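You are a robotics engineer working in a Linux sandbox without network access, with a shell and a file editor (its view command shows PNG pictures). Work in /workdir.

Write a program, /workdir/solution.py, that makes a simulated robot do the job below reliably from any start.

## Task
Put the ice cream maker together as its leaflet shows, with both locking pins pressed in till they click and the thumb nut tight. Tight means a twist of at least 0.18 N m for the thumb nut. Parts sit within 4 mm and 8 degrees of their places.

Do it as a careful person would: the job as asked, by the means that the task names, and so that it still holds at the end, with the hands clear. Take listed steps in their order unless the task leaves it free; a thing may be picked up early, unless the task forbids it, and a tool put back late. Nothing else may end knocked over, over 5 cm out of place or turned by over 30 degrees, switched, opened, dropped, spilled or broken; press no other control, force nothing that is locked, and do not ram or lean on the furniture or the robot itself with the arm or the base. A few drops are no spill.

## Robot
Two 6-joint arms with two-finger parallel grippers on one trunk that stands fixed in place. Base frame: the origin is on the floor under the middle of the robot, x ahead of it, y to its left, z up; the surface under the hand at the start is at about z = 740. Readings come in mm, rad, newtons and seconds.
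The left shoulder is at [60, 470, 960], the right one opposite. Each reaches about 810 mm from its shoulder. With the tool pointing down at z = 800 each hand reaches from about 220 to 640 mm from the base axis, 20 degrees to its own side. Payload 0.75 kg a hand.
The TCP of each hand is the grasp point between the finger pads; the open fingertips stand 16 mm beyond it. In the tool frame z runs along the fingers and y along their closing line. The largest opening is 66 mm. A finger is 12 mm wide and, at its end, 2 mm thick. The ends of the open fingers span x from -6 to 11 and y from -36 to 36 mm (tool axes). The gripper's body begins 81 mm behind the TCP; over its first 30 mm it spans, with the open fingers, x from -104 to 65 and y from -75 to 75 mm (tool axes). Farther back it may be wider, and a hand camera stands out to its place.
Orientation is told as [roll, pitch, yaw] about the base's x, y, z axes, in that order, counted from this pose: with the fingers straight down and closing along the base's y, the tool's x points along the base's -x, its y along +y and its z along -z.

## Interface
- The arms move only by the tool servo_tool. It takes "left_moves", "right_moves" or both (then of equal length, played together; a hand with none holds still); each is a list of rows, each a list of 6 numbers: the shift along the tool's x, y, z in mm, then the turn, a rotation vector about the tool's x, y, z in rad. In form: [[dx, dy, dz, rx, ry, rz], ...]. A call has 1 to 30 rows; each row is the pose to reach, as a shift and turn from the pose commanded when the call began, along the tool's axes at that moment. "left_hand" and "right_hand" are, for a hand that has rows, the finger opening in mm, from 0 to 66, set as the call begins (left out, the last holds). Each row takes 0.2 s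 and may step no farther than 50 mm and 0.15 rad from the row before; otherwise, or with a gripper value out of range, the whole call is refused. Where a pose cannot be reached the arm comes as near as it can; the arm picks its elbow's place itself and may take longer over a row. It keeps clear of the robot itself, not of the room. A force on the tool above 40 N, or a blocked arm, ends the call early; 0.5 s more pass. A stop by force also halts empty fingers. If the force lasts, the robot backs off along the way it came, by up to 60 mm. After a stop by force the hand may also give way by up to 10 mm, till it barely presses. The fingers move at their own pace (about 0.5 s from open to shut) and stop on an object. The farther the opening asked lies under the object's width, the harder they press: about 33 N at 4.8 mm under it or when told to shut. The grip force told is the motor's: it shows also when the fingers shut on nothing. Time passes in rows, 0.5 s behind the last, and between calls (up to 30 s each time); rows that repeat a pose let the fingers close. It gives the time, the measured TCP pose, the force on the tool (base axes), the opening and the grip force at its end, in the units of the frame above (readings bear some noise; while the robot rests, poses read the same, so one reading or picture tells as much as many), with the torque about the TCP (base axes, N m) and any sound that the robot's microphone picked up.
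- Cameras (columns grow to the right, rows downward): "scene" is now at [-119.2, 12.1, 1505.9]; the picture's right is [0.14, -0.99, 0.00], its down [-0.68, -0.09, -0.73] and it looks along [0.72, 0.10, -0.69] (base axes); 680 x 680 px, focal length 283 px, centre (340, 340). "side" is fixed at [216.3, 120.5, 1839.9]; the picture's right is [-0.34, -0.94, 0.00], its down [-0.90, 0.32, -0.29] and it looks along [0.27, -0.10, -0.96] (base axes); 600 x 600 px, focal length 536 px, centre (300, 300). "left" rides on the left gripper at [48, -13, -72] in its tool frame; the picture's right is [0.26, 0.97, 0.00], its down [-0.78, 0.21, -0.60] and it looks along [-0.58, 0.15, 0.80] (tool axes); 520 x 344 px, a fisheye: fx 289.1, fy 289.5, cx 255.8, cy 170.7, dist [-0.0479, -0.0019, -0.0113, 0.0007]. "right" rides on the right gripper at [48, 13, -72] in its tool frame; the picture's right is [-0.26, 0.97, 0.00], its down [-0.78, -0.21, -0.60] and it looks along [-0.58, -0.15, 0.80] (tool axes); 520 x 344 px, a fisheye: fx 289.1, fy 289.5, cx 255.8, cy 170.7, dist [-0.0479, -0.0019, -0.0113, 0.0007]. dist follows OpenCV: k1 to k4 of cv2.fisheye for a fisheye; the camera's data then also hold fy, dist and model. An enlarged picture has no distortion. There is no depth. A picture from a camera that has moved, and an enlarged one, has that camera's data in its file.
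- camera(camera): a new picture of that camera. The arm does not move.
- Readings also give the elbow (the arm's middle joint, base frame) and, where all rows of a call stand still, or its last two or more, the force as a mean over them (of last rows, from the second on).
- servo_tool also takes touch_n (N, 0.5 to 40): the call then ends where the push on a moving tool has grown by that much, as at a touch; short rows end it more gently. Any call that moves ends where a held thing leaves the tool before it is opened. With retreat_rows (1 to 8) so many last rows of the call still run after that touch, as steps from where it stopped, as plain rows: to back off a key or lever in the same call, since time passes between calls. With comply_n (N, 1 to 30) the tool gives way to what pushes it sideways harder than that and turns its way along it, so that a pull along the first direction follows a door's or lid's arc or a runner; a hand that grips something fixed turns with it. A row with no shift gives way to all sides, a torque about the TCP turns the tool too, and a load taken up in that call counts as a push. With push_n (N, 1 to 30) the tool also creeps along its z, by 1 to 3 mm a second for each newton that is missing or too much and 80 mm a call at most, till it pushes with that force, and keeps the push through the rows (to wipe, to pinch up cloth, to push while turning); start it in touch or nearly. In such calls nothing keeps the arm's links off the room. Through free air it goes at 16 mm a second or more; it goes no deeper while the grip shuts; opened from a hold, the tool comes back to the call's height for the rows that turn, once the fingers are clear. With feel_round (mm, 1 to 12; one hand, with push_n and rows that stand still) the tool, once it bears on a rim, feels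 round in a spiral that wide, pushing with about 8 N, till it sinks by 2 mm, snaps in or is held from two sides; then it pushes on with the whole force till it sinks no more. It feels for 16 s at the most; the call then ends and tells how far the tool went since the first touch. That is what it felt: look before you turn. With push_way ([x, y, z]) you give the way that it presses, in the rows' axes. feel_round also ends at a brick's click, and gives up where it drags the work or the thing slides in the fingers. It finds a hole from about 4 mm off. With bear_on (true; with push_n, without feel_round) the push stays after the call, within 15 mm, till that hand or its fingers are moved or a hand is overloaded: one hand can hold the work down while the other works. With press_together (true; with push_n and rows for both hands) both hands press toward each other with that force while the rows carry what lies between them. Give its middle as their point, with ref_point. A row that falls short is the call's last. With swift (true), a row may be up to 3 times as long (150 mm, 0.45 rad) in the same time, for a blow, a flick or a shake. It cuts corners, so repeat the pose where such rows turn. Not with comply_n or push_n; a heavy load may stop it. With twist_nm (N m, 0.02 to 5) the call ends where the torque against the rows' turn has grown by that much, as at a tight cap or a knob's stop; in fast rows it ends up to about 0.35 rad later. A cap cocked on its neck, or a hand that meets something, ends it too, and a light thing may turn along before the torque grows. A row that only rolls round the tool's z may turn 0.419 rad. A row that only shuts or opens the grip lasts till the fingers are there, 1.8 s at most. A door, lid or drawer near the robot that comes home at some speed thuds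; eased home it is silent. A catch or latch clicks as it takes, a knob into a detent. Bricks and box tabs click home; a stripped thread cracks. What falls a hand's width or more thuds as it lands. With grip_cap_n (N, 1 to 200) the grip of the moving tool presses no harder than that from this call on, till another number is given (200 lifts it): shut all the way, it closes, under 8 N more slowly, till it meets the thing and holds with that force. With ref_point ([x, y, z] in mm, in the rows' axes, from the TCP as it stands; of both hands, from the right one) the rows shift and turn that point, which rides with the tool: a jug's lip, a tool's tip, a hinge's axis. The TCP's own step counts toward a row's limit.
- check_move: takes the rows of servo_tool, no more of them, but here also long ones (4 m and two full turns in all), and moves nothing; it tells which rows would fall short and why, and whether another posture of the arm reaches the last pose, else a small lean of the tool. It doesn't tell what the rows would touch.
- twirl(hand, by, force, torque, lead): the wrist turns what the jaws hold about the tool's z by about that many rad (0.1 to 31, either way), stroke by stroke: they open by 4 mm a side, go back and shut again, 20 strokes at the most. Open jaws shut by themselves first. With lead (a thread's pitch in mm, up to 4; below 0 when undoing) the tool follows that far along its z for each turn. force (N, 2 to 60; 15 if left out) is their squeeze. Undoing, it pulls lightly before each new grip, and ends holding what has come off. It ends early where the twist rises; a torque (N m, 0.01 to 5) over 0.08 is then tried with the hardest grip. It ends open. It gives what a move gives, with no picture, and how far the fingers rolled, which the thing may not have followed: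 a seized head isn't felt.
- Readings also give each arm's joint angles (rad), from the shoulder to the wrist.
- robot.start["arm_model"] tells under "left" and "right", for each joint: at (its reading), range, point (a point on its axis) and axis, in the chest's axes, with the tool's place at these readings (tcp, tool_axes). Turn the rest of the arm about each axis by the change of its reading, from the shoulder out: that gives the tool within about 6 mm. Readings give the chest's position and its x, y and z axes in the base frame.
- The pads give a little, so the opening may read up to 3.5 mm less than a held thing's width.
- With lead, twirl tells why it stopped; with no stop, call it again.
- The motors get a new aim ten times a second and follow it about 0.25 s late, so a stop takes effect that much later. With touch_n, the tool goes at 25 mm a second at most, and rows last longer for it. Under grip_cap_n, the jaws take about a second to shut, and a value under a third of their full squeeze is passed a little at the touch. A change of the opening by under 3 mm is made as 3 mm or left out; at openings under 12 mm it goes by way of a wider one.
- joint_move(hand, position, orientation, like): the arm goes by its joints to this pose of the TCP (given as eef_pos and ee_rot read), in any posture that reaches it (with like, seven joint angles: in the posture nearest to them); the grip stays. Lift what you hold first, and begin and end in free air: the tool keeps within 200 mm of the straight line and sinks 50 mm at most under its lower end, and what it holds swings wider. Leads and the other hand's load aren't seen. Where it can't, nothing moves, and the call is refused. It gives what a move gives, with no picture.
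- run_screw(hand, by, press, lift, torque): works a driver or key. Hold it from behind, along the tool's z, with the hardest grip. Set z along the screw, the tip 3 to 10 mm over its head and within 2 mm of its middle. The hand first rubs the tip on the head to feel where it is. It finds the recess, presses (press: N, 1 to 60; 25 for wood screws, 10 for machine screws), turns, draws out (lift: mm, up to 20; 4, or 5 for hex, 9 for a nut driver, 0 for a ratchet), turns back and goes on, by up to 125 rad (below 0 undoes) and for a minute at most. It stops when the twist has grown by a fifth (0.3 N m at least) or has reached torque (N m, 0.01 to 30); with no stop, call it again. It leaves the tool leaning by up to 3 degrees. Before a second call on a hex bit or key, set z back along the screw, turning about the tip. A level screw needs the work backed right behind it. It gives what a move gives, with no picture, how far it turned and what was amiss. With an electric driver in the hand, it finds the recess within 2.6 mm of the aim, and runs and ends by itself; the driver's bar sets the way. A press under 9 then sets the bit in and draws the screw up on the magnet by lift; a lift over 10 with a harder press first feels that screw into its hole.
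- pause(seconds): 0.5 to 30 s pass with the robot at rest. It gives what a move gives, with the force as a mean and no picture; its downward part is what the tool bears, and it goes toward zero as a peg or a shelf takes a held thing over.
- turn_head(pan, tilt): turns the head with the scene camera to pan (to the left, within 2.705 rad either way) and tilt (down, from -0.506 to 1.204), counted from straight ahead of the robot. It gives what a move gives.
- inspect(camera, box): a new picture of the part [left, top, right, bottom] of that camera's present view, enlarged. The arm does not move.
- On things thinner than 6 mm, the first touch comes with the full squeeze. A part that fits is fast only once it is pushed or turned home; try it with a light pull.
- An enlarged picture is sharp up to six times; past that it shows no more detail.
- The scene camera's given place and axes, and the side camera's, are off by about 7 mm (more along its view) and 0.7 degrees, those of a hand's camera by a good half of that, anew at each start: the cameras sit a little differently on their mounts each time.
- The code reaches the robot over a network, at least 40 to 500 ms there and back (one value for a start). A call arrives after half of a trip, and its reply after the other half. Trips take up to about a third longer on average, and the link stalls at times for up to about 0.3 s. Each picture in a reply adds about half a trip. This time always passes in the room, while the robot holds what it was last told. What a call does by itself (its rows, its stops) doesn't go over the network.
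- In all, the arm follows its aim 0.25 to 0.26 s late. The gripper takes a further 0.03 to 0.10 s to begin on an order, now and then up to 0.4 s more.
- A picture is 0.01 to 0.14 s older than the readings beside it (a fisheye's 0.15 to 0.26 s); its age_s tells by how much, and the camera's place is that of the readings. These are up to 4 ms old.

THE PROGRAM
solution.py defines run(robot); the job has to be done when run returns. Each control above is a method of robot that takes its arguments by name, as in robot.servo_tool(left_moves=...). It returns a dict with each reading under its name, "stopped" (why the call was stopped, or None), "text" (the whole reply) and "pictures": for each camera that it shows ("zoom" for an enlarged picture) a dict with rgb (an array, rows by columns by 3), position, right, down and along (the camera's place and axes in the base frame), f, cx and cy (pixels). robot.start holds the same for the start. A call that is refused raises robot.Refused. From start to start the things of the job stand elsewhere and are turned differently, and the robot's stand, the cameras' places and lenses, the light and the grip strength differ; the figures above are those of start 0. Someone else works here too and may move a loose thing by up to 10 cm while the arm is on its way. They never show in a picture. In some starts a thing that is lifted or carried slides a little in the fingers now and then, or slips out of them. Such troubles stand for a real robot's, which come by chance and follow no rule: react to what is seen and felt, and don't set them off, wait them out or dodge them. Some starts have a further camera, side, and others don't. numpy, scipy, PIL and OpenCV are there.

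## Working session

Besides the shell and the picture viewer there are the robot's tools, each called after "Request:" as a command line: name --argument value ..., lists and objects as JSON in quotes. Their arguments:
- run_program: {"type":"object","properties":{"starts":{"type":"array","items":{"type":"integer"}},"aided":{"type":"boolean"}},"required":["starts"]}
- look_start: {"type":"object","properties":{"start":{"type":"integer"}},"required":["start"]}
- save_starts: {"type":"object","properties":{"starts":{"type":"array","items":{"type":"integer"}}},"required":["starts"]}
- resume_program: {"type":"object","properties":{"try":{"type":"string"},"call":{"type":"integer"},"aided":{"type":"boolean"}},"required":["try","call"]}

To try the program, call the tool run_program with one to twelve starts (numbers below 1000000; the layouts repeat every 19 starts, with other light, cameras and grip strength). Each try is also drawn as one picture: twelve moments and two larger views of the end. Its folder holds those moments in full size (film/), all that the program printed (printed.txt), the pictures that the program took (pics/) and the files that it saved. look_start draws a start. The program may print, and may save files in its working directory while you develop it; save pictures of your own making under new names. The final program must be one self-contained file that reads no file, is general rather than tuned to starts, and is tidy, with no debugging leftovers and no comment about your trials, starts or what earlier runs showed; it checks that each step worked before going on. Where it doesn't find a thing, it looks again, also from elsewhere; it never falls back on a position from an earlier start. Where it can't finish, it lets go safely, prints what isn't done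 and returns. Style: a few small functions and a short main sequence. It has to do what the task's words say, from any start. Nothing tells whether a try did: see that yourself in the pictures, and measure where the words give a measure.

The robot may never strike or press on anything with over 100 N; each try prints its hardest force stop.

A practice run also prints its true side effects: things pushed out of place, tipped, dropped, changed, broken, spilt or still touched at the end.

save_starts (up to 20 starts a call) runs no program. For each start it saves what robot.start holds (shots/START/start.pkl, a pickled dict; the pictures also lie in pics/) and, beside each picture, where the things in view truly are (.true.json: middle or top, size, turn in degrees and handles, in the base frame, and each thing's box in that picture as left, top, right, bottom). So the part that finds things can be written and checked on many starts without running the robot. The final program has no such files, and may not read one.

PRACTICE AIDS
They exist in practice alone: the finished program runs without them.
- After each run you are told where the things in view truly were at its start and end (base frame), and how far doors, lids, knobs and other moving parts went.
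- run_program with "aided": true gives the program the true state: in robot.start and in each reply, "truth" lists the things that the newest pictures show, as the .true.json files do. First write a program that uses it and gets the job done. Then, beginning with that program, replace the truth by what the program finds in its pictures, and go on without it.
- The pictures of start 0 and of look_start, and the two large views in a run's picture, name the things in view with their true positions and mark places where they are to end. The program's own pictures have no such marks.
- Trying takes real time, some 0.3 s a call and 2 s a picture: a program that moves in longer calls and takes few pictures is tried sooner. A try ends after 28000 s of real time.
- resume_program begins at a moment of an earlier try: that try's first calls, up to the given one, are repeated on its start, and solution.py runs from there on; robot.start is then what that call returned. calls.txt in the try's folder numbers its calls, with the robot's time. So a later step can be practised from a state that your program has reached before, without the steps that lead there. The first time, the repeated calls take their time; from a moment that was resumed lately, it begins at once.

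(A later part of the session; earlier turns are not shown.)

```bash
cd /workdir && cat src/e_arm.py src/f_bench.py
```

```text
# ---------------------------------------------------------------- arms

UPPER, LOWER, WRIST, BEND = 305.85, 300, 199.8, 0.19596
LOWEST = np.array([-2.2, -1.7, 0.5, -2.3, 0.3, -2.95])
HIGHEST = np.array([2.2, 1.2, 2.8, 2.3, 2.1, 2.95])
DOWN = turn(Y, np.pi)
ROLL = np.eye(6)[5]
SAG = np.array([0, 0.02, 0.3, 0, 0, 0]) * DEG
LAGS = np.array([[-0.19, -0.2, -0.26, -0.2, -0.3, -0.2], [0.19, 1.8, 0.75, 0.3, 0.58, 0.33]]) * DEG
STIFFNESS = 1000 * np.array([300, 280, 550, 300, 400, 50])


def orientation(angles):
    return exp(np.r_[0, 0, 0, Rotation.from_euler("xyz", angles).as_rotvec()]) @ DOWN


def strain(joints):
    """A cost for joint angles near their limits, and a prohibitive one beyond them."""
    room = np.minimum(joints - LOWEST, HIGHEST - joints)
    return (np.exp(-np.maximum(room, 0) / [0.1, 0.1, 0.25, 0.3, 0.2, 0.1]) + 100 * (room < 0)).sum(-1)


def line(start, end, step):
    """Poses on the straight way to the end, at most this far apart."""
    change = log(inv(start) @ end)
    count = int(max(norm(change[:3]), 250 * norm(change[3:])) / step) + 1
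    return start @ exp(np.outer(np.arange(1, count + 1) / count, change))


class Arm:
    """One arm: its kinematics with the estimated errors of its joints, and its moves."""

    def __init__(self, robot, belief, name):
        self.robot, self.belief, self.name = robot, belief, name
        self.side = 1 if name == "left" else -1
        self.shoulder = shift(60, 470 * self.side, 960)
        self.errors = np.r_[np.zeros(6), SAG]
        self.slot = belief.enrol(self, np.array([1, 1, 1.5, 2, 2, 2.5, 0, 0.05, 0.1, 0.3, 0.3, 0]) * DEG)
        self.hand = Body(belief, name, PALM, self)
        self.fingers = [Body(belief, "finger", shape, self.hand) for shape in FINGERS]
        self.joints, self.lags = np.zeros(6), LAGS.copy()
        self.load, self.unloaded_lags = None, None
        self.read(robot.start)
        self.command = self.joints
        self.mount = inv(self.chain(self.joints)[-1]) @ given_pose(robot.start["pictures"][name])
        self.camera = Body(belief, name, None, self.hand, self.mount, spread(3.5, 0.35))

    def chain(self, joints):
        """The poses of the six joints and of the tool."""
        base, lift, elbow, twist, wrist, roll = np.moveaxis(joints, -1, 0)
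        poses = [self.shoulder @ turn(Z, base)]
        for step in (turn(Y, lift + BEND), shift(z=UPPER) @ turn(Y, elbow - BEND), shift(z=LOWER) @ turn(Z, twist),
                     turn(Y, wrist), turn(Z, roll), shift(z=WRIST)):
            poses.append(poses[-1] @ step)
        return np.array(poses)

    def solve(self, poses):
        """The joint angles for tool poses; those out of reach get a stretched elbow."""
        wrist = at(inv(self.shoulder) @ poses, [0, 0, -WRIST])
        x, y, z = np.moveaxis(wrist, -1, 0)
        elbow = np.arccos(np.clip((x * x + y * y + z * z - UPPER ** 2 - LOWER ** 2) / (2 * UPPER * LOWER), -1, 1))
        lift = np.arctan2(np.hypot(x, y), z) - np.arctan2(LOWER * np.sin(elbow), UPPER + LOWER * np.cos(elbow))
        base = np.arctan2(y, x)
        rest = turn(Y, -lift - elbow) @ turn(Z, -base) @ poses
        return np.stack([base, lift - BEND, elbow + BEND, np.arctan2(rest[..., Y, Z], rest[..., X, Z]),
                         np.arccos(np.clip(rest[..., Z, Z], -1, 1)), np.arctan2(rest[..., Z, Y], -rest[..., Z, X])], -1)

    def axes(self, joints):
        """For each joint, the small change of the tool's pose that turning it makes."""
        poses = self.chain(joints)[:6]
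        axes = poses[range(6), :3, [Z, Y, Y, Z, Y, Z]]
        return np.c_[np.cross(poses[:, :3, 3], axes), axes].T

    def torques(self, joints):
        """Roughly what the arm's weight puts on each joint, in N m."""
        poses, axes = self.chain(joints), self.axes(joints)
        masses = ((2, 0.8, poses[2, :3, 3]), (3, 0.6, poses[3, :3, 3]), (6, 0.65, at(poses[6], [0, 0, -105])))
        return sum(-0.00981 * kg * (np.arange(6) < carriers) * (axes[Z] + np.cross(axes[3:].T, place)[:, Z])
                   for carriers, kg, place in masses)

    def error(self, joints):
        return self.errors[:6] + self.errors[6:] * self.torques(joints)

    @property
    def pose(self):
        return self.chain(self.joints + self.error(self.joints))[-1]

    def slopes(self):
        slopes, axes = np.zeros((6, len(self.belief.cover))), self.axes(self.joints + self.error(self.joints))
        slopes[:, self.slot] = np.c_[axes, axes * self.torques(self.joints)]
        return slopes

    def correct(self, change):
        self.errors = self.errors + change

    def read(self, reply):
        """Takes in the readings after a move. What the joints' errors leave unexplained changes with it."""
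        joints = self.solve(shift(*reply[self.name + "_eef_pos"]) @ orientation(reply[self.name + "_ee_rot"]))
        share = np.exp(-norm(joints - self.joints) / 0.6 - 0.03)
        self.hand.local = exp(share * log(self.hand.local))
        self.hand.fade(share)
        self.hand.loosen(spread(0.7, 0.15) * np.sqrt(1 - share ** 2))
        self.joints, self.opening = joints, reply[self.name + "_gripper_width"]
        for side, finger in zip((-1, 1), self.fingers):
            finger.put(self.hand.pose @ shift(y=side * self.opening / 2), self.hand, spread(0.25, 0.1))

    def blockers(self):
        return [(body.shape, body.pose) for body in [self.hand] + self.fingers] + [(FOREARM, self.chain(self.joints)[3])]

    def subdivide(self, path, mm, rad):
        """The path of joint angles, filled in so that no step of the tool is over these."""
        tools, finer = self.chain(path)[-1], [path[0]]
        for start, end, step in zip(path, path[1:], inv(tools[:-1]) @ tools[1:]):
            count = int(max(norm(step[:3, 3]) / mm, norm(log(step)[3:]) / rad, abs(end - start).max() / 0.2)) + 1
            finer.extend(np.linspace(start, end, count + 1)[1:])
        return path if len(finer) == len(path) else self.subdivide(np.array(finer), 1.1 * mm, 1.1 * rad)

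    def call(self, control, **arguments):
        try:
            reply = getattr(self.robot, control)(**arguments)
        except self.robot.Refused as refusal:
            raise Trouble(f"the {self.name} arm refused: {refusal}")
        self.read(reply)
        return reply

    def send(self, commands, opening=None, **options):
        """Commands these joint angles in turn, as rows of the tool."""
        commands = self.subdivide(np.vstack([self.command, commands]), 40, 0.12)[1:]
        if opening is not None:
            options[self.name + "_hand"] = float(opening)
        while len(commands):
            rows = np.array([log(pose) for pose in inv(self.chain(self.command)[-1]) @ self.chain(commands[:30])[-1]])
            count = 1 + np.argmax(np.r_[norm(np.diff(rows[:, 3:], axis=0), axis=1), 1] > 0.149)
            reply = self.call("servo_tool", **{self.name + "_moves": rows[:count].tolist()}, **options)
            self.command, commands = self.joints if reply["stopped"] else commands[count - 1], commands[count:]
            if reply["stopped"]:
                raise Trouble(f"the {self.name} arm stopped: {reply['stopped']}")
        return reply

    def move(self, path, opening=None, learn=0.6):
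        """Takes the joints along a path. Each is commanded ahead by the lag that friction gives it,
        and left slack at the end. In free air, a share of what they miss by is learnt as lag."""
        slack, half = self.lags.mean(0), (self.lags[0] - self.lags[1]) / 2
        reached, way, commands = self.joints, np.zeros(6), []
        for joints in path:
            moves = abs(joints - reached) > 0.03 * DEG
            way = np.where(moves, np.sign(joints - reached), way)
            if not commands and len(path) > 1:
                commands.append(reached - slack - way * half)
            reached = np.where(moves, joints, reached)
            commands.append(reached - slack - way * half)
        reply = self.send(commands + commands[-1:] * 2 + [reached - slack], opening)
        if self.load and self.opening < 1:
            raise Trouble(f"the {self.load.name} has slipped out")
        shares = np.where([way > 0, way < 0], 1, 0.6) * abs(way)
        self.lags += learn * shares * np.clip(self.joints - reached, -2 * DEG, 2 * DEG)
        return reply

    def joints_for(self, pose):
        """The readings at which the hand truly has this pose."""
        joints = self.solve(pose @ inv(self.hand.local))
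        return joints - self.error(joints)

    def go(self, pose, step=12, opening=None, learn=0.4):
        return self.move([self.joints_for(each) for each in line(self.hand.pose, pose, step)], opening, learn)

    def grip(self, opening):
        return self.send([self.command] * 3, opening)

    def roll(self, angle, step):
        """Turns the last joint alone to this angle. Gives the twist against it at the end, in N m."""
        angles = np.linspace(0, angle - self.command[5], 2 + int(abs(angle - self.command[5]) / step))
        for part in np.array_split(angles[1:], 1 + int(abs(angles[-1]) / 2.7)):
            rows = np.outer(part - part[0] + angles[1], ROLL)
            reply = self.call("servo_tool", **{self.name + "_moves": rows.tolist()})
            self.command = self.joints if reply["stopped"] else self.command + rows[-1]
            if reply["stopped"]:
                raise Trouble(f"the {self.name} arm stopped: {reply['stopped']}")
        return -self.chain(self.joints)[-1][:3, Z] @ reply[self.name + "_ft_torque"]

    def press(self, end, tip):
        """Presses ever harder with a point of the hand, straight down towards the end pose, till something
        snaps in. Each joint is commanded beyond by what it gives way, so that nothing pushes sideways."""
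        trim = np.zeros(6)
        for force in range(6, 64, 3):
            point = at(self.hand.pose, tip)
            aim = self.joints_for(shift(z=point[Z] - at(end, tip)[Z]) @ end)
            axes = self.axes(aim)
            gives = -force * (axes[Z] + np.cross(axes[3:].T, point)[:, Z]) / STIFFNESS
            trim += 0.5 * (aim - self.joints) * (force > 6)
            if "snap" in str(self.send([aim - self.lags.mean(0) + gives + trim] * 4).get("heard")):
                return True
        return False

    def rest_pose(self):
        return shift(300, 560 * self.side, 1080) @ DOWN

    def parked(self):
        return norm((self.hand.pose - self.rest_pose())[:3, 3]) < 50

    def reset(self):
        """Goes to rest by the joints, which also makes the commanded pose known."""
        pose = self.rest_pose()
        self.call("joint_move", hand=self.name, position=pose[:3, 3].tolist(), orientation=[0, 0, 0])
        self.command, self.lags = self.solve(pose), LAGS.copy()


# ---------------------------------------------------------------- finding things

GOOD_FIT = 0.5
PAD = shift(3, 0, 10)
LENS = [0.0007, -0.0113, -0.0019, -0.0479, 1]
WIDE = [100, 0, 420, 240]
UPRIGHT = [(0, 0)]
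TILTS = {BAR: [(0, 3), (0, 15)], PIN: [(105, 6), (90, 10), (0, 8)], NUT: [(0, 2), (0, 25)]}
NAMES = {TUB: "tub", CAN: "can", PACK: "ice pack", DASHER: "dasher", LID: "lid", BAR: "cross bar", PIN: "locking pin",
         CRANK: "crank", NUT: "thumb nut", PACK_TRAY: "tray", CAN_TRAY: "tray"}
ON_TABLE = (TUB, PACK_TRAY, CAN_TRAY)


def lift_of(shape):
    """How far over the table a shape's lowest point may lie."""
    return 0 if shape in ON_TABLE else 16 if shape is BAR else 7


def resting_poses(shape, places):
    """Random poses in which a shape may lie with its middle over these places."""
    tilts = TILTS.get(shape, UPRIGHT)
    mean, deviation = np.transpose(tilts)[:, rng.integers(len(tilts), size=1000)]
    yaw, spin = rng.uniform(-np.pi, np.pi, 1000), rng.choice(circle(4), 1000)
    poses = turn(Z, yaw) @ turn(X, rng.normal(mean, deviation) * DEG) @ turn(Z, spin) @ shift(*-shape.middle)
    poses[:, Z, 3] -= at(poses, shape.skin)[..., Z].min(1)
    poses = np.resize(poses, (len(places), 4, 4))
    poses[:, :3, 3] += np.c_[places, TABLE + rng.uniform(-1, lift_of(shape) + 1, len(places))]
    return poses


class Evidence:
    """What one view tells for or against poses of a shape, leaving out what known things cover."""

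    def __init__(self, view, shape, known):
        self.view, self.shape, self.into_view = view, shape, inv(view.pose)
        self.edges = shape.edges[np.argsort(shape.rank)[:150]]
        self.blockers = view.blockers + [(part.shape, self.into_view @ part.pose) for part in known]
        grid = np.mgrid[2:view.size[Y]:4, 2:view.size[X]:4][::-1]
        rays = np.c_[(grid.reshape(2, -1).T - view.centre) / view.focus, np.ones(grid[0].size)]
        reach = (view.pose[Z, 3] - TABLE - 13) / np.maximum(-along(view.pose, rays)[:, 2:], 0.1)
        covered = view.hidden(rays * reach, self.blockers).reshape(grid[0].shape)
        self.free = cv2.dilate(cv2.resize(covered.astype(np.uint8), view.size), np.ones((5, 5))) == 0
        self.clutter = cv2.blur((1 / (1 + (view.distances / 2) ** 2)).mean(0), (41, 41))
        if shape.colour:
            colour = colour_maps(view.rgb)[shape.colour] * self.free
            size = int(3 * shape.radius * view.focus / np.median(reach))
            self.colour = colour - cv2.blur(colour, (size, size))

    def lookup(self, points):
        pixels, inside = self.view.pixels(points)
        column, row = np.moveaxis(np.rint(pixels).astype(int), -1, 0)
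        return (row, column), inside & self.free[row, column]

    def of_colour(self, poses):
        if not self.shape.colour:
            return 0
        where, free = self.lookup(at(self.into_view @ poses, self.shape.spots))
        return ((self.colour[where] - 0.3) * free).mean(1)

    def of_edges(self, poses, blur, count=150):
        agree, shown, points = self.view.agreement(self.edges[:count], self.into_view @ poses, blur)
        where, free = self.lookup(points)
        chance = 0.15 + self.clutter[where] * np.sqrt(blur / 2)
        return ((agree - chance) * shown * free).sum(1) / np.maximum(shown.sum(1), 0.4 * count)

    def of_fit(self, pose):
        """Up to 1 if the shape fits here, and below 0 if it does not; less if little of it shows."""
        pose = self.into_view @ pose
        quality = self.view.fit(self.shape, pose, np.diag(spread(1.5, 2) ** 2), self.blockers)[-1]
        if quality is None:
            return 0
        shown = self.lookup(outline(self.edges, pose)[0])[1].mean()
        return (quality - 0.55) / 0.45 * min(1, 0.2 + 1.3 * shown)


def detect(views, shape, known):
    """The pose of a shape that these views speak for most, and how much they do."""
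    evidence = [Evidence(view, shape, known) for view in views]
    lift, swing = lift_of(shape), 180 / shape.radius
    step = spread([4, 4, 3], [swing * (shape in TILTS)] * 2 + [swing])

    def likeliest(places, count):
        poses = resting_poses(shape, places)
        hints = sum(each.of_colour(poses) if shape.colour else each.of_edges(poses, 10, 30) for each in evidence)
        return poses[np.argsort(-hints)[:count]]

    def score(poses, scale):
        middles, lowest = at(poses, shape.middle), at(poses, shape.skin[::5])[..., Z].min(1)
        clash = sum(np.maximum(0, 2 - part.shape.distance(at(inv(part.pose), middles))) for part in known)
        clash += np.maximum(0, abs(lowest - TABLE - lift / 2) - lift / 2 - (10 if shape in ON_TABLE + (PIN,) else 3))
        return sum(0.6 * each.of_colour(poses) + each.of_edges(poses, max(2, 8 * scale)) for each in evidence) - 0.05 * clash

    def steps(count):
        return rng.normal(size=(count, 6)) * step @ adjoint(shift(*shape.middle)).T

    places = rng.uniform([180, -620], [700, 620], (100000, 2))
    seen = [view.pixels(at(inv(view.pose), np.c_[places, np.full(len(places), TABLE)]))[1] for view in views]
    places = at(likeliest(places[np.any(seen, 0)], 5000), shape.middle)[:, :2]
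    results = []
    while len(places) and len(results) < 8 and not any(support > 0.4 * len(views) for _, support in results):
        pose, value = climb(score, likeliest(rng.normal(places[0], 12, (12000, 2)), 1500), steps, 8)
        results.append((pose, (value + sum(each.of_fit(pose) for each in evidence)) / 2))
        places = places[norm(places - places[0], axis=1) > 25]
    return max(results, key=lambda result: result[1])


# ---------------------------------------------------------------- the work place

ROOM = Shape([block([0, -900, 600], [1000, 900, TABLE], lines="", grain=2000),
              block([-300, -600, 600], [165, 600, 835], lines="", grain=2000),
              block([725, -330, 600], [1000, 330, 1005], lines="", grain=2000)])
BASE = Shape([tube(75, -130, 60, lines="")])
RAISE = np.array([0, -1, 0, 0, 0.8, 0])


def gripper_points(opening):
    """Points on the gripper, and the room to leave round each: the more, the farther from the tips."""
    points = np.vstack([PALM.skin] + [finger.skin + [0, side * opening / 2, 0] for side, finger in zip((-1, 1), FINGERS)])
    return points, 0.07 * (TIP[0] - points[:, Z])


class Bench:
    """The robot and the things in front of it."""

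    def __init__(self, robot):
        self.robot, self.belief, self.parts = robot, Belief(), []
        self.locked, self.missed, self.last_seen = [], [], {}
        self.arms = [Arm(robot, self.belief, name) for name in ("left", "right")]
        self.scene = Body(self.belief, "scene", None, None, given_pose(robot.start["pictures"]["scene"]), spread(7, 0.7))

    @property
    def tub(self):
        return self.parts[0]

    def loose(self, *shapes):
        return [part for part in self.parts if part.shape in shapes and part.parent is None]

    def fitted(self, shape):
        return [part for part in self.parts if part.shape is shape and part.parent in self.parts]

    def forget(self, part):
        self.parts.remove(part)
        self.last_seen[part.shape] = np.r_[part.pose[:2, 3], TABLE]

    def window(self, camera, points):
        """The box in a camera's picture that holds these points."""
        lens, points = self.robot.start["pictures"][camera.name], at(inv(camera.pose), points)
        angle = np.arctan2(norm(points[:, :2], axis=1), points[:, Z]).clip(0, 1.2)
        radius = angle * np.polyval(LENS, angle ** 2) if "dist" in lens else np.tan(angle)
        pixels = unit(points[:, :2]) * radius[:, None] * lens["f"] + [lens["cx"], lens["cy"]]
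        size = np.array(lens["rgb"].shape[1::-1])
        half = np.clip(np.ptp(pixels, axis=0).max() / 2 + 5, size[X] / 12, 125 if "dist" in lens else 300)
        middle = np.clip((pixels.min(0) + pixels.max(0)) / 2, half, size - half)
        return np.r_[middle - half, middle + half].astype(int).tolist()

    def look(self, camera, points=None, keep=False):
        """A view of these points, or a wide one. One to keep stays of use after the camera has moved."""
        box = WIDE if points is None else self.window(camera, points)
        picture = self.robot.inspect(camera=camera.name, box=box)["pictures"]["zoom"]
        for arm in self.arms:
            if camera is arm.camera:
                arm.joints = arm.solve(given_pose(picture) @ inv(arm.mount))
        if keep:
            camera = Body(self.belief, camera.name, parent=camera)
            camera.attach(None)
        view = View(picture, camera)
        view.blockers = [(shape, inv(view.pose) @ pose) for arm in self.arms for shape, pose in arm.blockers()
                         if shape in FINGERS or arm.name != camera.name]
        return view

    def track(self, view, body, slip=None):
        """Corrects the estimates by where the view shows a body. Gives the quality of the fit.

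        A slip is an unseen move, as for Body.loosen, that is allowed for if it explains the view better.
        """
        expected, slopes = self.belief.relation(body, view.camera)
        cover = slopes @ self.belief.cover @ slopes.T + np.diag(spread(0.2, 0.2) ** 2)
        others = [(part.shape, inv(view.pose) @ part.pose) for part in self.parts if part is not body]
        others += [blocker for blocker in view.blockers if blocker[0] is not body.shape]
        *fit, quality = view.fit(body.shape, expected, cover, others)
        if slip and quality is not None and quality < 0.8:
            *wider, better = view.fit(body.shape, expected, cover + body.doubt(*slip), others)
            if better > max(quality + 0.12, GOOD_FIT + 0.1):
                fit, quality = wider, better
                body.loosen(*slip)
        if quality and quality > GOOD_FIT:
            self.belief.update(body, view.camera, *fit)
        return quality

    def slip(self, part):
        """How a part may move unseen: in the fingers, on the table, or where it sits."""
        for arm in self.arms:
            if part is arm.load:
                return spread([4, 1, 4], [2, 8, 2]), arm.hand.pose @ PAD
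        if part.shape in ON_TABLE:
            return spread([8, 8, 0], [0, 0, 4]), part.pose
        if part.shape is DASHER and self.fitted(BAR):
            return spread(1, [0.2, 0.2, 8]), part.pose
        return spread(3, [3, 3, 8]), shift(*at(part.pose, part.shape.middle))

    def watch(self, cameras, parts, points, doubt=0.1):
        """Looks at these points and corrects the parts' poses. Gives each part's best fit."""
        slips = [self.slip(part) for part in parts]
        for part, (deviations, about) in zip(parts, slips):
            part.loosen((0.1 if part.shape in ON_TABLE else doubt) * deviations, about)
        views = [self.look(camera, points) for camera in cameras]
        return np.max([[self.track(view, *each) or 0 for each in zip(parts, slips)] for view in views], 0)

    def find(self, shape, views):
        """Adds a part of this shape that the views show and that is not known yet; None if there is none."""
        pose, support = detect(views, shape, self.parts)
        if support < 0.15 * len(views) + (0 if shape in ON_TABLE else 0.1):
            return None
        part = Body(self.belief, NAMES[shape], shape)
        self.lay(part, pose)
        self.parts.append(part)
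        for view in views:
            self.track(view, part)
        return part

    def relocate(self, thing):
        """Finds the tub or a tray anew if it is no longer where it was."""
        view = self.look(self.scene, around(at(thing.pose, thing.shape.middle), 240))
        if (self.track(view, thing, self.slip(thing)) or 1) < GOOD_FIT:
            pose, support = detect([view], thing.shape, [part for part in self.loose(*NAMES) if part is not thing])
            if support > 0.25:
                self.lay(thing, min(pose @ ENDS[:1 + (thing is self.tub)], key=lambda each: norm(each - thing.pose)))
                self.track(view, thing)

    def lay(self, part, pose):
        """Takes a part to lie at about this pose."""
        tilt = 8 if part.shape in TILTS else 0.2
        if part.shape in ON_TABLE:
            pose = shift(*pose[:2, 3], TABLE) @ turn(Z, heading_of(pose))
        deviations = spread([10, 10, 0.3] if part.shape in ON_TABLE else 4, [tilt, tilt, 4])
        part.put(pose, None, deviations, shift(*at(pose, part.shape.middle)))

    def clearance(self, poses, points, margins, skip=None):
        """For each pose, the least room that these points have, riding on it, beyond their margins."""
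        points = at(poses, points)
        room = ROOM.distance(points)
        things = [(part.shape, part.pose) for part in self.parts if part is not skip]
        for shape, pose in things + [(BASE, arm.shoulder) for arm in self.arms]:
            local = at(inv(pose), points)
            near = ((local > shape.low - 25) & (local < shape.high + 25)).all(-1)
            room[near] = np.minimum(room[near], shape.distance(local[near]))
        return (room - margins).min(-1)

    def travel(self, arm, pose, opening=None):
        """Takes the hand to a pose by the joints, raised on the way as far as need be."""
        points, margins = gripper_points(max(arm.opening, opening or 0))
        if arm.load:
            points = np.vstack([points, at(arm.load.local, arm.load.shape.skin)])
            margins = np.r_[margins, np.zeros(len(arm.load.shape.skin))]
        start, end, best = arm.joints, arm.joints_for(pose), (np.inf, None)
        for up, down in sorted(itertools.product((0, 0.1, 0.2, 0.35, 0.55), repeat=2), key=sum):
            if up + down >= best[0]:
                break
            path = arm.subdivide(np.array([start, start + up * RAISE, end + down * RAISE, end]), 36, 0.11)
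            hands = arm.chain(np.array([(path[:-1] + path[1:]) / 2, path[1:]]) + arm.error(end))[-1].reshape(-1, 4, 4)
            wanted = np.min([norm(hands[:, :3, 3] - place[:3, 3], axis=1) for place in (arm.hand.pose, pose)], 0) / 4
            lack = np.maximum(0, np.minimum(wanted, 18) - self.clearance(hands, points, margins, arm.load))
            best = min(best, (up + down + 0.1 * lack.max(), path[1:]), key=lambda option: option[0])
        arm.move(best[1], opening, 0.7)

    def park(self, arm):
        if not arm.parked():
            self.travel(arm, arm.rest_pose())

    def make_way(self, working):
        for arm in self.arms:
            if arm is not working:
                self.park(arm)

    def nearest_arm(self, pose):
        return min(self.arms, key=lambda arm: apart(pose, arm.shoulder))

    def survey(self, arm, target, heading, distance):
        """A wide view of a point from as straight above as the arm can, the hand turned to this heading."""
        poses = exp(rng.normal(size=(3000, 6)) * spread(0, [22, 22, 6])) @ turn(Z, heading) @ DOWN
        rays = along(poses @ arm.mount, unit(np.array([0, -0.3, 1])))
        poses[:, :3, 3] = target - distance * rays - at(poses, arm.mount[:3, 3])
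        costs = strain(arm.solve(poses)) + 4 * rays[:, Z] + np.maximum(0, 985 - poses[:, Z, 3]) / 5
        self.travel(arm, poses[np.argmin(costs + np.maximum(0, poses[:, X, 3] - 580) / 10)], 66)
        view = self.look(arm.camera, keep=True)
        for thing in self.loose(*ON_TABLE):
            self.track(view, thing)
        return view
```

```bash
cd /workdir && cat src/g_steps.py src/h_job.py
```

```text
# ---------------------------------------------------------------- taking hold

STAND_OFF = 50
FINGERTIPS = np.vstack([finger.skin[finger.skin[:, Z] > 3] + [0, side / 100, 0] for side, finger in zip((-1, 1), FINGERS)])
ROUND, SQUARE = turn(Z, circle(24)), turn(Z, circle(4))


class Grasp:
    """A way to hold a part: the hand's pose on it, its width there, the play for the open fingers, a cost."""

    def __init__(self, pose, width, play, cost):
        self.pose, self.width, self.opening, self.cost = pose, width, min(66, width + 2 * play), cost


def grasps(point, width, yaws, pitches=range(-40, 41, 8), plays=(8, 4), cost=0, pad=PAD):
    """The grasps at a point, turned about the part's axis and leaning about the closing line."""
    return [Grasp(turn(Z, yaw) @ shift(*point) @ turn(Y, pitch * DEG) @ turn(Z, flip) @ DOWN @ inv(pad),
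                  width, play, cost + (pitch / max(pitches)) ** 2 + 2 / play)
            for yaw in yaws for pitch in pitches for flip in circle(2) for play in plays]


GRASPS = {
    TUB: grasps([HOLE_X, 0, 143], 47.5, circle(2), plays=[9]),
    CAN: grasps([0, 34.8, 100], 2.4, circle(24), plays=[8]),
    PACK: grasps([0, 0, 114], 20, [0]) + grasps([0, 0, 112], 46, [np.pi / 2], cost=0.5),
    DASHER: grasps([0, 0, 132], 11.6, circle(24) / 2, plays=[9]),
    LID: grasps([0, 0, 17.5], 29.5, circle(12) / 2, plays=[8]),
    BAR: grasps([0, 0, 8.5], 34.8, [0]),
    PIN: grasps([0, 0, 33.5], 20.4, circle(24) / 2, range(-90, 91, 10), (5, 2.5)),
    CRANK: grasps([8, 0, 8.5], 19.4, [0]),
    NUT: grasps([0, 0, 11], 26.4, circle(24) / 2, range(-32, 33, 8), (7, 3.5), pad=shift(1.5, 0, 10)),
}
PIN_PICKS = [Grasp(each @ shift(11, 0, 34) @ turn(X, side) @ turn(Y, -np.pi / 2) @ inv(PAD), 15.5, 1.5, 6)
             for each in ROUND for side in (-np.pi / 2, np.pi / 2)]
for height in (7, 13, 19):
    PIN_PICKS += grasps([0, 0, height], 8, circle(24) / 2, (-100, -80, 80, 100), [5], 1, shift(4, 0, 12.5))
PRESSES = [Grasp(each @ shift(z=42) @ turn(Y, pitch * DEG) @ DOWN @ shift(-TIP[2 if pitch < 0 else 1], 0, -TIP[0]),
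                 0, 0, (pitch / 15) ** 2) for each in ROUND for pitch in (-25, -15, 15, 25)]
FORKS = [Grasp(shift(57.4, 0, 32) @ turn(Z, yaw * DEG) @ turn(Y, 80 * DEG) @ each @ DOWN @ inv(PAD), 22.4, 8, (yaw / 40) ** 2)
         for yaw in range(-40, 41, 10) for each in ENDS]


def tightness(room):
    """A cost for little room."""
    return 2 * np.exp(-np.maximum(room, 0) / 2) + 5 * np.maximum(-room, 0)


def reach_costs(arm, hands, rise):
    """What it costs the arm to bring the hand to these poses along its axis, and up or down by rise."""
    poses = hands, hands @ shift(z=-STAND_OFF), shift(z=rise) @ hands
    return np.max([strain(arm.solve(each) - arm.errors[:6]) for each in poses], 0)


def room_cost(bench, hand, opening, rise, skip):
    poses = np.array([hand, hand @ shift(z=-12), hand @ shift(z=-30), shift(z=rise) @ hand])
    return tightness(bench.clearance(poses, *gripper_points(opening), skip).min())


class Plan:
    """The cheapest grasp of a part and goal pose for it, and their cost. Grasps like failed ones cost more."""

    def __init__(self, bench, arm, part, goals, rise, options=None):
        options = options or GRASPS[part.shape]
        poses = np.array([grasp.pose for grasp in options])
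        takes, puts = part.pose @ poses, goals[:, None] @ poses
        costs = reach_costs(arm, takes, min(rise, 40)) + [grasp.cost for grasp in options]
        costs += 8 * np.maximum(0, -(poses @ arm.mount)[:, Z, Z] - 0.82)
        costs += sum(4 * (norm(at(takes - missed, [0, 0, -40]), axis=1) < 12) for missed in bench.missed)
        costs = costs + reach_costs(arm, puts, rise) + 0.05 * abs(arm.solve(puts)[..., 5] - arm.solve(takes)[:, 5])
        openings = np.array([grasp.opening for grasp in options])[:, None, None]
        tips = tightness(bench.clearance(takes, FINGERTIPS + np.sign(FINGERTIPS) * [0, 0.5, 0] * openings, 0))
        costs, checked, self.cost, self.arm, self.part = costs + tips, set(), np.inf, arm, part
        for _ in range(1200):
            goal, k = np.unravel_index(costs.argmin(), costs.shape)
            if costs[goal, k] > 0.9 * self.cost:
                break
            if k not in checked:
                checked.add(k)
                costs[:, k] += room_cost(bench, takes[k], options[k].opening, min(rise, 40), None) - tips[k]
            if costs[goal, k] < self.cost:
                cost = costs[goal, k] + room_cost(bench, puts[goal, k], options[k].width + 8, rise, part)
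                if cost < self.cost:
                    self.cost, self.grasp, self.goal = cost, options[k], goals[goal]
                costs[goal, k] = np.inf

    def hand_at(self, distance):
        return self.part.pose @ self.grasp.pose @ shift(z=-distance)


def cheapest(plans):
    plan = min(plans, key=lambda plan: plan.cost)
    if plan.cost > 100:
        raise Trouble(f"the {plan.part.name} is out of reach")
    return plan


def sight(bench, plan, radius):
    """Makes sure that the hand's camera shows the part about where it is thought to be."""
    part = plan.part
    points = np.r_[at(part.pose, part.shape.skin), around(at(part.pose, part.shape.middle), radius)]
    landmarks = [thing for thing in bench.loose(*ON_TABLE) if thing is not part and apart(thing.pose, part.pose) < 180]
    if bench.watch([plan.arm.camera], landmarks + [part], points, 0.25)[-1] < GOOD_FIT:
        if part.shape not in ON_TABLE and part.parent is None:
            bench.forget(part)
        raise Trouble(f"the {part.name} is not where it was")


def stand_off(bench, plan):
    """Brings the open hand before a part and looks at it. Tells whether it was close to where it was expected."""
    bench.make_way(plan.arm)
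    hand = plan.hand_at(STAND_OFF)
    bench.travel(plan.arm, hand, plan.grasp.opening)
    expected = at(plan.part.pose, plan.part.shape.skin)
    sight(bench, plan, 45)
    return norm(at(plan.part.pose, plan.part.shape.skin) - expected, axis=1).max() < 5


def close_in(bench, plan):
    """Brings the open fingers round the part."""
    arm = plan.arm
    arm.go(plan.hand_at(22))
    sight(bench, plan, 30)
    bench.missed.append(plan.hand_at(0))
    for limit in (1.6, 1.8, 2.2, 2.6, 3.5):
        arm.go(plan.hand_at(0), 7)
        if norm((arm.hand.pose - plan.hand_at(0))[:3, 3]) < limit:
            return
    raise Trouble(f"the fingers do not get round the {plan.part.name}")


def take(bench, plan):
    """Closes the hand on the part."""
    arm, part = plan.arm, plan.part
    close_in(bench, plan)
    arm.grip(0)
    if arm.opening < 1 or abs(arm.opening - plan.grasp.width) > 2.5:
        raise Trouble(f"the {part.name} is not well in the hand")
    bench.missed.pop()
    part.attach(arm.hand)
    part.loosen(spread(1.5, 3), arm.hand.pose @ PAD)
    arm.load, arm.unloaded_lags = part, arm.lags.copy()


def withdraw(arm):
    """Opens the hand a little and draws it back."""
    arm.go(arm.hand.pose, opening=min(66, arm.opening + 10), learn=0)
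    arm.go(arm.hand.pose @ shift(z=-STAND_OFF))


def let_go(arm, parent):
    """What the hand held now rests on the parent."""
    part, arm.load, arm.lags = arm.load, None, arm.unloaded_lags
    part.attach(parent)
    withdraw(arm)


# ---------------------------------------------------------------- fitting in

class Insertion:
    """Brings a part straight down to its seat, a pose on a base."""

    def __init__(self, bench, arm, part, base, goal):
        self.bench, self.arm, self.part, self.base = bench, arm, part, base
        self.seat, self.offset = inv(base.pose) @ goal, EYE

    def hand_at(self, height):
        return self.base.pose @ shift(z=height) @ self.offset @ self.seat @ inv(self.part.local)

    def miss(self):
        """How far the part is from its aim: sideways and in height."""
        x, y, z = (inv(self.base.pose @ self.offset @ self.seat) @ self.part.pose)[:3, 3]
        return np.hypot(x, y), z

    def look(self, doubt=0.1):
        parts = list(dict.fromkeys([self.bench.tub, self.base, self.part]))
        points = np.r_[at(self.part.pose, self.part.shape.skin), around(self.part.pose[:3, 3], 55)]
        fits = self.bench.watch([self.arm.camera, self.bench.scene], parts, points, doubt)
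        if fits[0] < GOOD_FIT:
            raise Trouble("the tub is not where it was")
        if fits[-1] < GOOD_FIT:
            if self.part is not self.arm.load:
                self.bench.forget(self.part)
            raise Trouble(f"the {self.part.name} is not where it should be")

    def hover(self, height):
        self.bench.travel(self.arm, self.hand_at(height))
        self.look(0.3)

    def aim(self, height, play):
        for _ in range(5):
            if self.miss()[0] < play and abs(self.miss()[1] - height) < 2.5:
                break
            self.arm.go(self.hand_at(height), 8)

    def sink(self, end, push=5.5):
        """Goes down in short steps, unless the part bears on something. Tells whether it got to this height."""
        height = self.miss()[1]
        while end < self.miss()[1] < height + push:
            height -= 3
            self.arm.go(self.hand_at(height), learn=0)
        return self.miss()[1] <= end

    def enter(self, gate, play, depth=4):
        """Gets the part past a height at which it meets a rim, trying round the aim if it bears there."""
        for attempt in range(12):
            if attempt or self.miss()[1] > gate + 8:
                self.arm.go(self.hand_at(gate + 6), 8)
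                self.look()
            if attempt > 1:
                self.offset = shift(*at(turn(Z, 2.4 * attempt), [0.5 * np.sqrt(attempt - 1), 0, 0]))
            self.aim(gate + 4, play)
            if self.sink(gate - depth):
                return
        raise Trouble(f"the {self.part.name} does not go in")

    def settle(self, proud=0):
        """Lowers the part till it rests, lets go, and makes sure that it sits on its seat or this much over it."""
        if self.miss()[1] > 8:
            self.arm.go(self.hand_at(5), 5, learn=0)
        self.sink(-4, 4)
        let_go(self.arm, self.base)
        self.offset = EYE
        self.look(0.4)
        sideways, height = self.miss()
        if sideways > 3.5 or height > 3.5 + proud or self.part.pose[Z, Z] < np.cos(12 * DEG):
            self.part.attach(None)
            raise Trouble(f"the {self.part.name} does not sit in its place")


# ---------------------------------------------------------------- fetching

STOCK = {PACK_TRAY: [BAR, PACK, PACK, PACK, PACK, NUT, PIN, PIN], CAN_TRAY: [CAN, LID, CRANK, DASHER]}
AWKWARD = 7


def region(y_from, y_to):
    return [[x, y, z] for x, z in ((210, TABLE), (680, TABLE), (680, TABLE + 150)) for y in (y_from, y_to)]


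def search(bench, shape, places):
    """Looks for a thing round each of these places in turn, from several sides."""
    for place in places:
        arm = bench.nearest_arm(shift(*place))
        bench.make_way(None)
        views = [bench.look(bench.scene, around(place, 190))]
        for heading in (-1.2, 0.8, -0.2):
            views.append(bench.survey(arm, place, heading * arm.side, 330))
            part = len(views) > 2 and bench.find(shape, views)
            if part:
                return part
    raise Trouble(f"no {NAMES[shape]} is to be seen")


def likely_places(bench, shape):
    """Where a part was seen last, its tray, and all round that."""
    tray, = bench.loose(*[tray for tray in STOCK if shape in STOCK[tray]])
    places = [tray.pose[:3, 3] + [x, y, 0] for x, y in ((0, 0), (-150, 0), (120, 0), (0, 170), (0, -170))]
    return [bench.last_seen[shape]] + places if shape in bench.last_seen else places


def spare_places(bench, arm, part):
    """Poses with room round them in which to put a part down on a tray; a pin's head points to the shoulder."""
    tray = min(bench.loose(*STOCK), key=lambda tray: apart(tray.pose, arm.shoulder))
    spots = tray.pose @ np.array([shift(x, y, TRAY_FLOOR) for x in range(-90, 91, 15) for y in range(-90, 91, 15)])
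    rooms = bench.clearance(spots, np.vstack([ring(radius, 12, 20) for radius in (12, 26, 40)]), 0, part)
    spot = spots[np.argmin(tightness(rooms / 2) + abs(apart(spots, arm.shoulder) - 400) / 300)]
    poses = turn(Z, circle(8))
    if part.shape is PIN:
        headings = np.arctan2(*(arm.shoulder - spot)[[Y, X], 3]) + np.array([[-0.9], [0], [0.9]])
        poses = (turn(Z, headings) @ turn(Y, np.pi / 2) @ ROUND[::2]).reshape(-1, 4, 4)
    poses = poses @ shift(*-part.shape.middle)
    return shift(*spot[:3, 3] - [0, 0, at(poses[0], part.shape.skin)[:, Z].min()]) @ poses


def put_aside(bench, arm, goal):
    job = Insertion(bench, arm, arm.load, bench.tub, goal)
    bench.travel(arm, job.hand_at(45))
    arm.go(job.hand_at(20))
    job.sink(-4, 4)
    let_go(arm, None)
    bench.lay(job.part, job.part.pose)


def lift(bench, arm):
    """Raises what the hand holds clear of what stands round it."""
    lowest = at(arm.load.pose, arm.load.shape.skin)[:, Z].min()
    over_tub = apart(arm.load.pose, bench.tub.pose) < 115
    arm.go(shift(z=max(10, TABLE + (205 if over_tub else 55) - lowest)) @ arm.hand.pose, learn=0.8)


def fetch(bench, shape, goals, rise):
    """Takes up a part of this shape, first laying it better if need be. Gives the arm and the goal that suits the hold."""
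    for attempt in range(6):
        parts = bench.loose(shape) or [search(bench, shape, likely_places(bench, shape))]
        direct = min((Plan(bench, bench.nearest_arm(part.pose), part, goals, rise) for part in parts), key=lambda plan: plan.cost)
        plan, arm = direct, direct.arm
        if direct.cost > AWKWARD:
            options = GRASPS[shape] + PIN_PICKS * (shape is PIN)
            aside = Plan(bench, arm, direct.part, spare_places(bench, arm, direct.part), 40, options)
            plan = aside if aside.cost + 1 + attempt < direct.cost else direct
        if stand_off(bench, cheapest([plan])) or attempt > 1:
            take(bench, plan)
            lift(bench, arm)
            if plan is direct:
                return arm, plan.goal
            put_aside(bench, arm, plan.goal)
    raise Trouble(f"the {NAMES[shape]} could not be taken")


# ---------------------------------------------------------------- the job

CAN_FLOOR = FLOOR + 4
NUT_SEAT = 161
SNUG, TIGHT = 0.16, 0.32
MOST_TROUBLES = 20


def take_stock(bench):
    """Finds the tub, the trays and the parts, and on the way learns the errors of arms and cameras."""
    bench.parts.clear()
    for arm in bench.arms:
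        arm.reset()
    view = bench.look(bench.scene, region(-180, 200))
    tub = bench.find(TUB, [view]) or search(bench, TUB, [np.array([450, y, TABLE]) for y in (60, -60, 250, -250)])
    for arm, (tray, shapes) in zip(bench.arms, STOCK.items()):
        beside = tub.pose[Y, 3] + arm.side * np.array([90, 280, 480])
        views = [bench.look(bench.scene, region(*beside[::2]))]
        first = bench.survey(arm, at(tub.pose, [0, 0, 70]), -0.8 * arm.side, 300)
        for finger in arm.fingers:
            bench.track(first, finger)
        tray = bench.find(tray, views) or search(bench, tray, [np.array([450, y, TABLE]) for y in beside[1:]])
        for heading, ahead in ((-1.4, -60), (1.0, 0), (-0.3, 100)):
            views.append(bench.survey(arm, tray.pose[:3, 3] + [ahead, 0, 20], heading * arm.side, 370))
        bench.make_way(None)
        for shape in shapes:
            bench.find(shape, views)


def draw_near(bench):
    """Slides the tub by a bracket to where both hands reach over it, keeping clear of the other things."""
    tub = bench.tub
    ends = np.array([shift(x, y) for x in range(300, 400, 15) for y in range(-90, 91, 15)])
    ends = np.r_[[tub.pose], ends @ shift(*-tub.pose[:2, 3]) @ tub.pose]
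    skin = TUB.skin[(TUB.skin[:, Z] > 5) & (norm(TUB.skin[:, :2], axis=1) > 85)]
    costs = np.max([apart(ends, arm.shoulder) for arm in bench.arms], 0) / 20
    if costs[0] < costs.min() + 1.5:
        return
    costs[1:] += [1 + tightness(bench.clearance(line(tub.pose, end, 15)[1:] @ shift(z=5), skin, 0, tub).min(initial=25) / 3)
                  for end in ends[1:]]
    if costs.argmin():
        plan = cheapest(Plan(bench, arm, tub, ends[[costs.argmin()]], 0) for arm in bench.arms)
        stand_off(bench, plan)
        take(bench, plan)
        plan.arm.go(plan.goal @ inv(tub.local), 8, learn=0)
        let_go(plan.arm, None)
        bench.lay(tub, tub.pose)
        if bench.watch([plan.arm.camera, bench.scene], [tub], at(tub.pose, TUB.skin))[0] < GOOD_FIT:
            raise Trouble("the tub has not come along")


def start_insertion(bench, shape, base, seats, height):
    arm, goal = fetch(bench, shape, base.pose @ seats.reshape(-1, 4, 4), height)
    job = Insertion(bench, arm, arm.load, base, goal)
    job.hover(height)
    return job


def vacant(bench, shape, seats):
    """Those seats on the tub that no part of this shape has taken."""
    return np.array([seat for seat in seats if all(apart(part.local, seat) > 40 for part in bench.fitted(shape))])


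def fit_can(bench):
    job = start_insertion(bench, CAN, bench.tub, shift(z=FLOOR) @ ROUND, 135)
    job.enter(71, 2.5)
    job.enter(29.5, 1)
    job.settle()


def fit_pack(bench):
    job = start_insertion(bench, PACK, bench.tub, shift(z=FLOOR) @ vacant(bench, PACK, POCKETS)[:, None] @ ENDS, 135)
    job.enter(71, 1.2, 8)
    job.settle()


def fit_dasher(bench):
    job = start_insertion(bench, DASHER, bench.tub, shift(z=CAN_FLOOR) @ ENDS, 135)
    job.enter(111, 0.8)
    job.enter(26.5, 1)
    job.settle()


def over_shaft(bench, shape, seats, plays):
    """Threads a part over the dasher's shaft; from then on it aims for its seat on the tub."""
    tub, dasher = bench.tub, bench.fitted(DASHER)[0]
    arm, goal = fetch(bench, shape, tub.pose @ seats, 210 - seats[0, Z, 3])
    seat = inv(tub.pose) @ goal
    level = seat[Z, 3] - CAN_FLOOR
    job = Insertion(bench, arm, arm.load, dasher, shift(*at(dasher.pose, [0, 0, level]) - goal[:3, 3]) @ goal)
    job.hover(190 - level)
    for gate, play in zip((171, 159.4, 149.4), plays):
        job.enter(gate - level, play)
    return Insertion(bench, arm, arm.load, tub, tub.pose @ seat)


def fit_lid(bench):
    job = over_shaft(bench, LID, shift(z=FLOOR + 109) @ ROUND, (2, 1, 0.8))
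    job.enter(5.5, 0.7, 3.5)
    job.settle()


def fit_bar(bench):
    job = over_shaft(bench, BAR, shift(z=SEAT) @ ENDS, (2, 0.8, 0.6))
    job.enter(7.7, 0.8)
    job.settle()


def press_home(bench, pin):
    """Presses a pin in with the edge of the shut fingertips, till it clicks or is seen to be down."""
    seat = shift(np.sign(pin.local[X, 3]) * HOLE_X, 0, SEAT - 15) @ turn(Z, heading_of(pin.local))
    plan = cheapest(Plan(bench, arm, pin, bench.tub.pose @ seat[None], 0, PRESSES) for arm in bench.arms)
    arm, top = plan.arm, np.array([0, 0, PIN.high[Z]])
    job = Insertion(bench, arm, pin, bench.tub, plan.goal)
    bench.make_way(arm)
    for _ in range(3):
        bench.travel(arm, shift(z=35) @ bench.tub.pose @ seat @ plan.grasp.pose, 0)
        job.look()
        if job.miss()[1] < 2:
            return bench.locked.append(pin)
        home = bench.tub.pose @ seat
        for height, learn in ((8, 0.4), (8, 0.4), (3, 0), (3, 0), (-1, 0)):
            arm.go(shift(*at(pin.pose, top) - at(home, top - [0, 0, height])) @ home @ plan.grasp.pose, 6, learn=learn)
        if arm.press(home @ plan.grasp.pose, at(inv(plan.grasp.pose), top)):
            pin.put(home, bench.tub, spread(0.5, 1))
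        arm.go(shift(z=25) @ home @ plan.grasp.pose, learn=0)
    raise Trouble("a locking pin does not click")


def fit_pin(bench):
    if len(bench.fitted(PIN)) == len(bench.locked):
        holes = vacant(bench, PIN, ENDS @ shift(HOLE_X, 0, SEAT - 15))
        job = start_insertion(bench, PIN, bench.tub, holes[:, None] @ ROUND, 50)
        job.enter(26.7, 0.8)
        job.enter(15, 0.6, 3)
        job.settle(proud=9)
    press_home(bench, next(pin for pin in bench.fitted(PIN) if pin not in bench.locked))


def fit_crank(bench):
    """Sets the crank on the shaft's square, along the bar and with its handle towards the right arm."""
    dasher = bench.fitted(DASHER)[0]
    seats = [seat for seat in shift(z=149.4) @ SQUARE if abs((dasher.local @ seat)[X, X]) > 0.7]
    job = start_insertion(bench, CRANK, dasher, min(seats, key=lambda seat: (dasher.pose @ seat)[:2, X] @ [0.64, 0.77]), 45)
    job.enter(21.6, 1.2)
    job.enter(10, 0.5)
    job.settle()


def stroke(arm):
    """Turns what the fingers hold through the wrist's range, slowly once it is snug. Gives the highest twist."""
    twists = [0]
    while arm.command[5] < 2.5 and max(twists) < TIGHT and sum(twist > SNUG for twist in twists) < 8:
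        twists.append(arm.roll(min(2.6 - arm.command[5], 1.8 if twists[-1] < SNUG else 0.07)))
    return max(twists)


def tighten(bench, nut):
    """Screws the nut down while the other hand's fingers keep the crank from turning along."""
    (arm, holder), crank = bench.arms, bench.fitted(CRANK)[0]
    fork = cheapest([Plan(bench, holder, crank, crank.pose[None], 0, FORKS)])
    stand_off(bench, fork)
    close_in(bench, fork)
    holder.grip(fork.grasp.width + 2)
    job = Insertion(bench, arm, nut, nut.parent, nut.parent.pose @ shift(z=NUT_SEAT))

    def over_nut(height):
        joints = np.r_[arm.joints_for(job.base.pose @ job.seat @ shift(z=19.5 + height) @ DOWN)[:5], -2.6]
        return arm.chain(joints + arm.error(joints))[-1] @ arm.hand.local

    bench.travel(arm, over_nut(50), 36)
    job.look()
    for height in (20, 4, 4):
        arm.go(over_nut(height), 8)
    twists = [0]
    for height in [2, 1] + [0] * 14:
        arm.grip(0)
        if abs(arm.opening - 26) > 3:
            raise Trouble("the thumb nut is not between the fingers")
        twists.append(stroke(arm))
        arm.grip(35)
        if min(twists[-2:]) > TIGHT - 0.05:
            break
        arm.send([np.r_[arm.command[:5], -2.6]])
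        arm.go(over_nut(height), learn=0)
    arm.go(arm.hand.pose @ shift(z=-STAND_OFF))
    withdraw(holder)
    nut.put(job.base.pose @ job.seat, job.base, spread([0.5, 0.5, 2], 1))
    job.look()
    if min(twists[-2:]) < TIGHT - 0.05 or job.miss()[1] > 3:
        raise Trouble("the thumb nut is not tight")
    bench.locked.append(nut)


def fit_nut(bench):
    if not bench.fitted(NUT):
        job = start_insertion(bench, NUT, bench.fitted(DASHER)[0], shift(z=NUT_SEAT) @ ROUND, 60)
        job.enter(10, 0.5, 3.5)
        job.settle(proud=5)
    tighten(bench, bench.fitted(NUT)[0])


def free_hand(bench, arm):
    """Puts down what the hand still holds, and takes it out of the way."""
    if arm.load and arm.load is not bench.tub and arm.grip(0) and arm.opening > 1:
        lift(bench, arm)
        places = spare_places(bench, arm, arm.load)
        hold = Grasp(inv(arm.load.local), arm.opening, 5, 0)
        put_aside(bench, arm, Plan(bench, arm, arm.load, places, 40, [hold]).goal)
    elif arm.load:
        part = arm.load
        let_go(arm, None)
        bench.lay(part, part.pose) if part is bench.tub else bench.forget(part)
    elif not arm.parked():
        withdraw(arm)
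    bench.park(arm)
    arm.reset()


def recover(bench):
    """Frees both hands, and finds the tub and the trays anew if they were moved."""
    for arm in bench.arms:
        for _ in range(3):
            with contextlib.suppress(Trouble):
                free_hand(bench, arm)
                break
    for thing in bench.loose(*ON_TABLE):
        bench.relocate(thing)


LEAFLET = [(CAN, 1, fit_can), (PACK, 4, fit_pack), (DASHER, 1, fit_dasher), (LID, 1, fit_lid), (BAR, 1, fit_bar),
           (PIN, 2, fit_pin), (CRANK, 1, fit_crank), (NUT, 1, fit_nut)]


def undone(bench):
    """The leaflet's steps that are still to do, by the name of their part."""
    def done(shape):
        return sum(part in bench.locked or shape not in (PIN, NUT) for part in bench.fitted(shape))
    return {NAMES[shape]: step for shape, count, step in LEAFLET if done(shape) < count}


def assemble(bench):
    if len(bench.loose(*ON_TABLE)) < len(ON_TABLE):
        take_stock(bench)
    while undone(bench):
        draw_near(bench)
        step, *_ = undone(bench).values()
        step(bench)
    bench.make_way(None)


def run(robot):
    bench = Bench(robot)
    for _ in range(MOST_TROUBLES):
        try:
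            return assemble(bench)
        except Trouble as trouble:
            print("Trying again:", trouble)
            recover(bench)
    if undone(bench):
        print("Not fitted:", ", ".join(undone(bench)))
```

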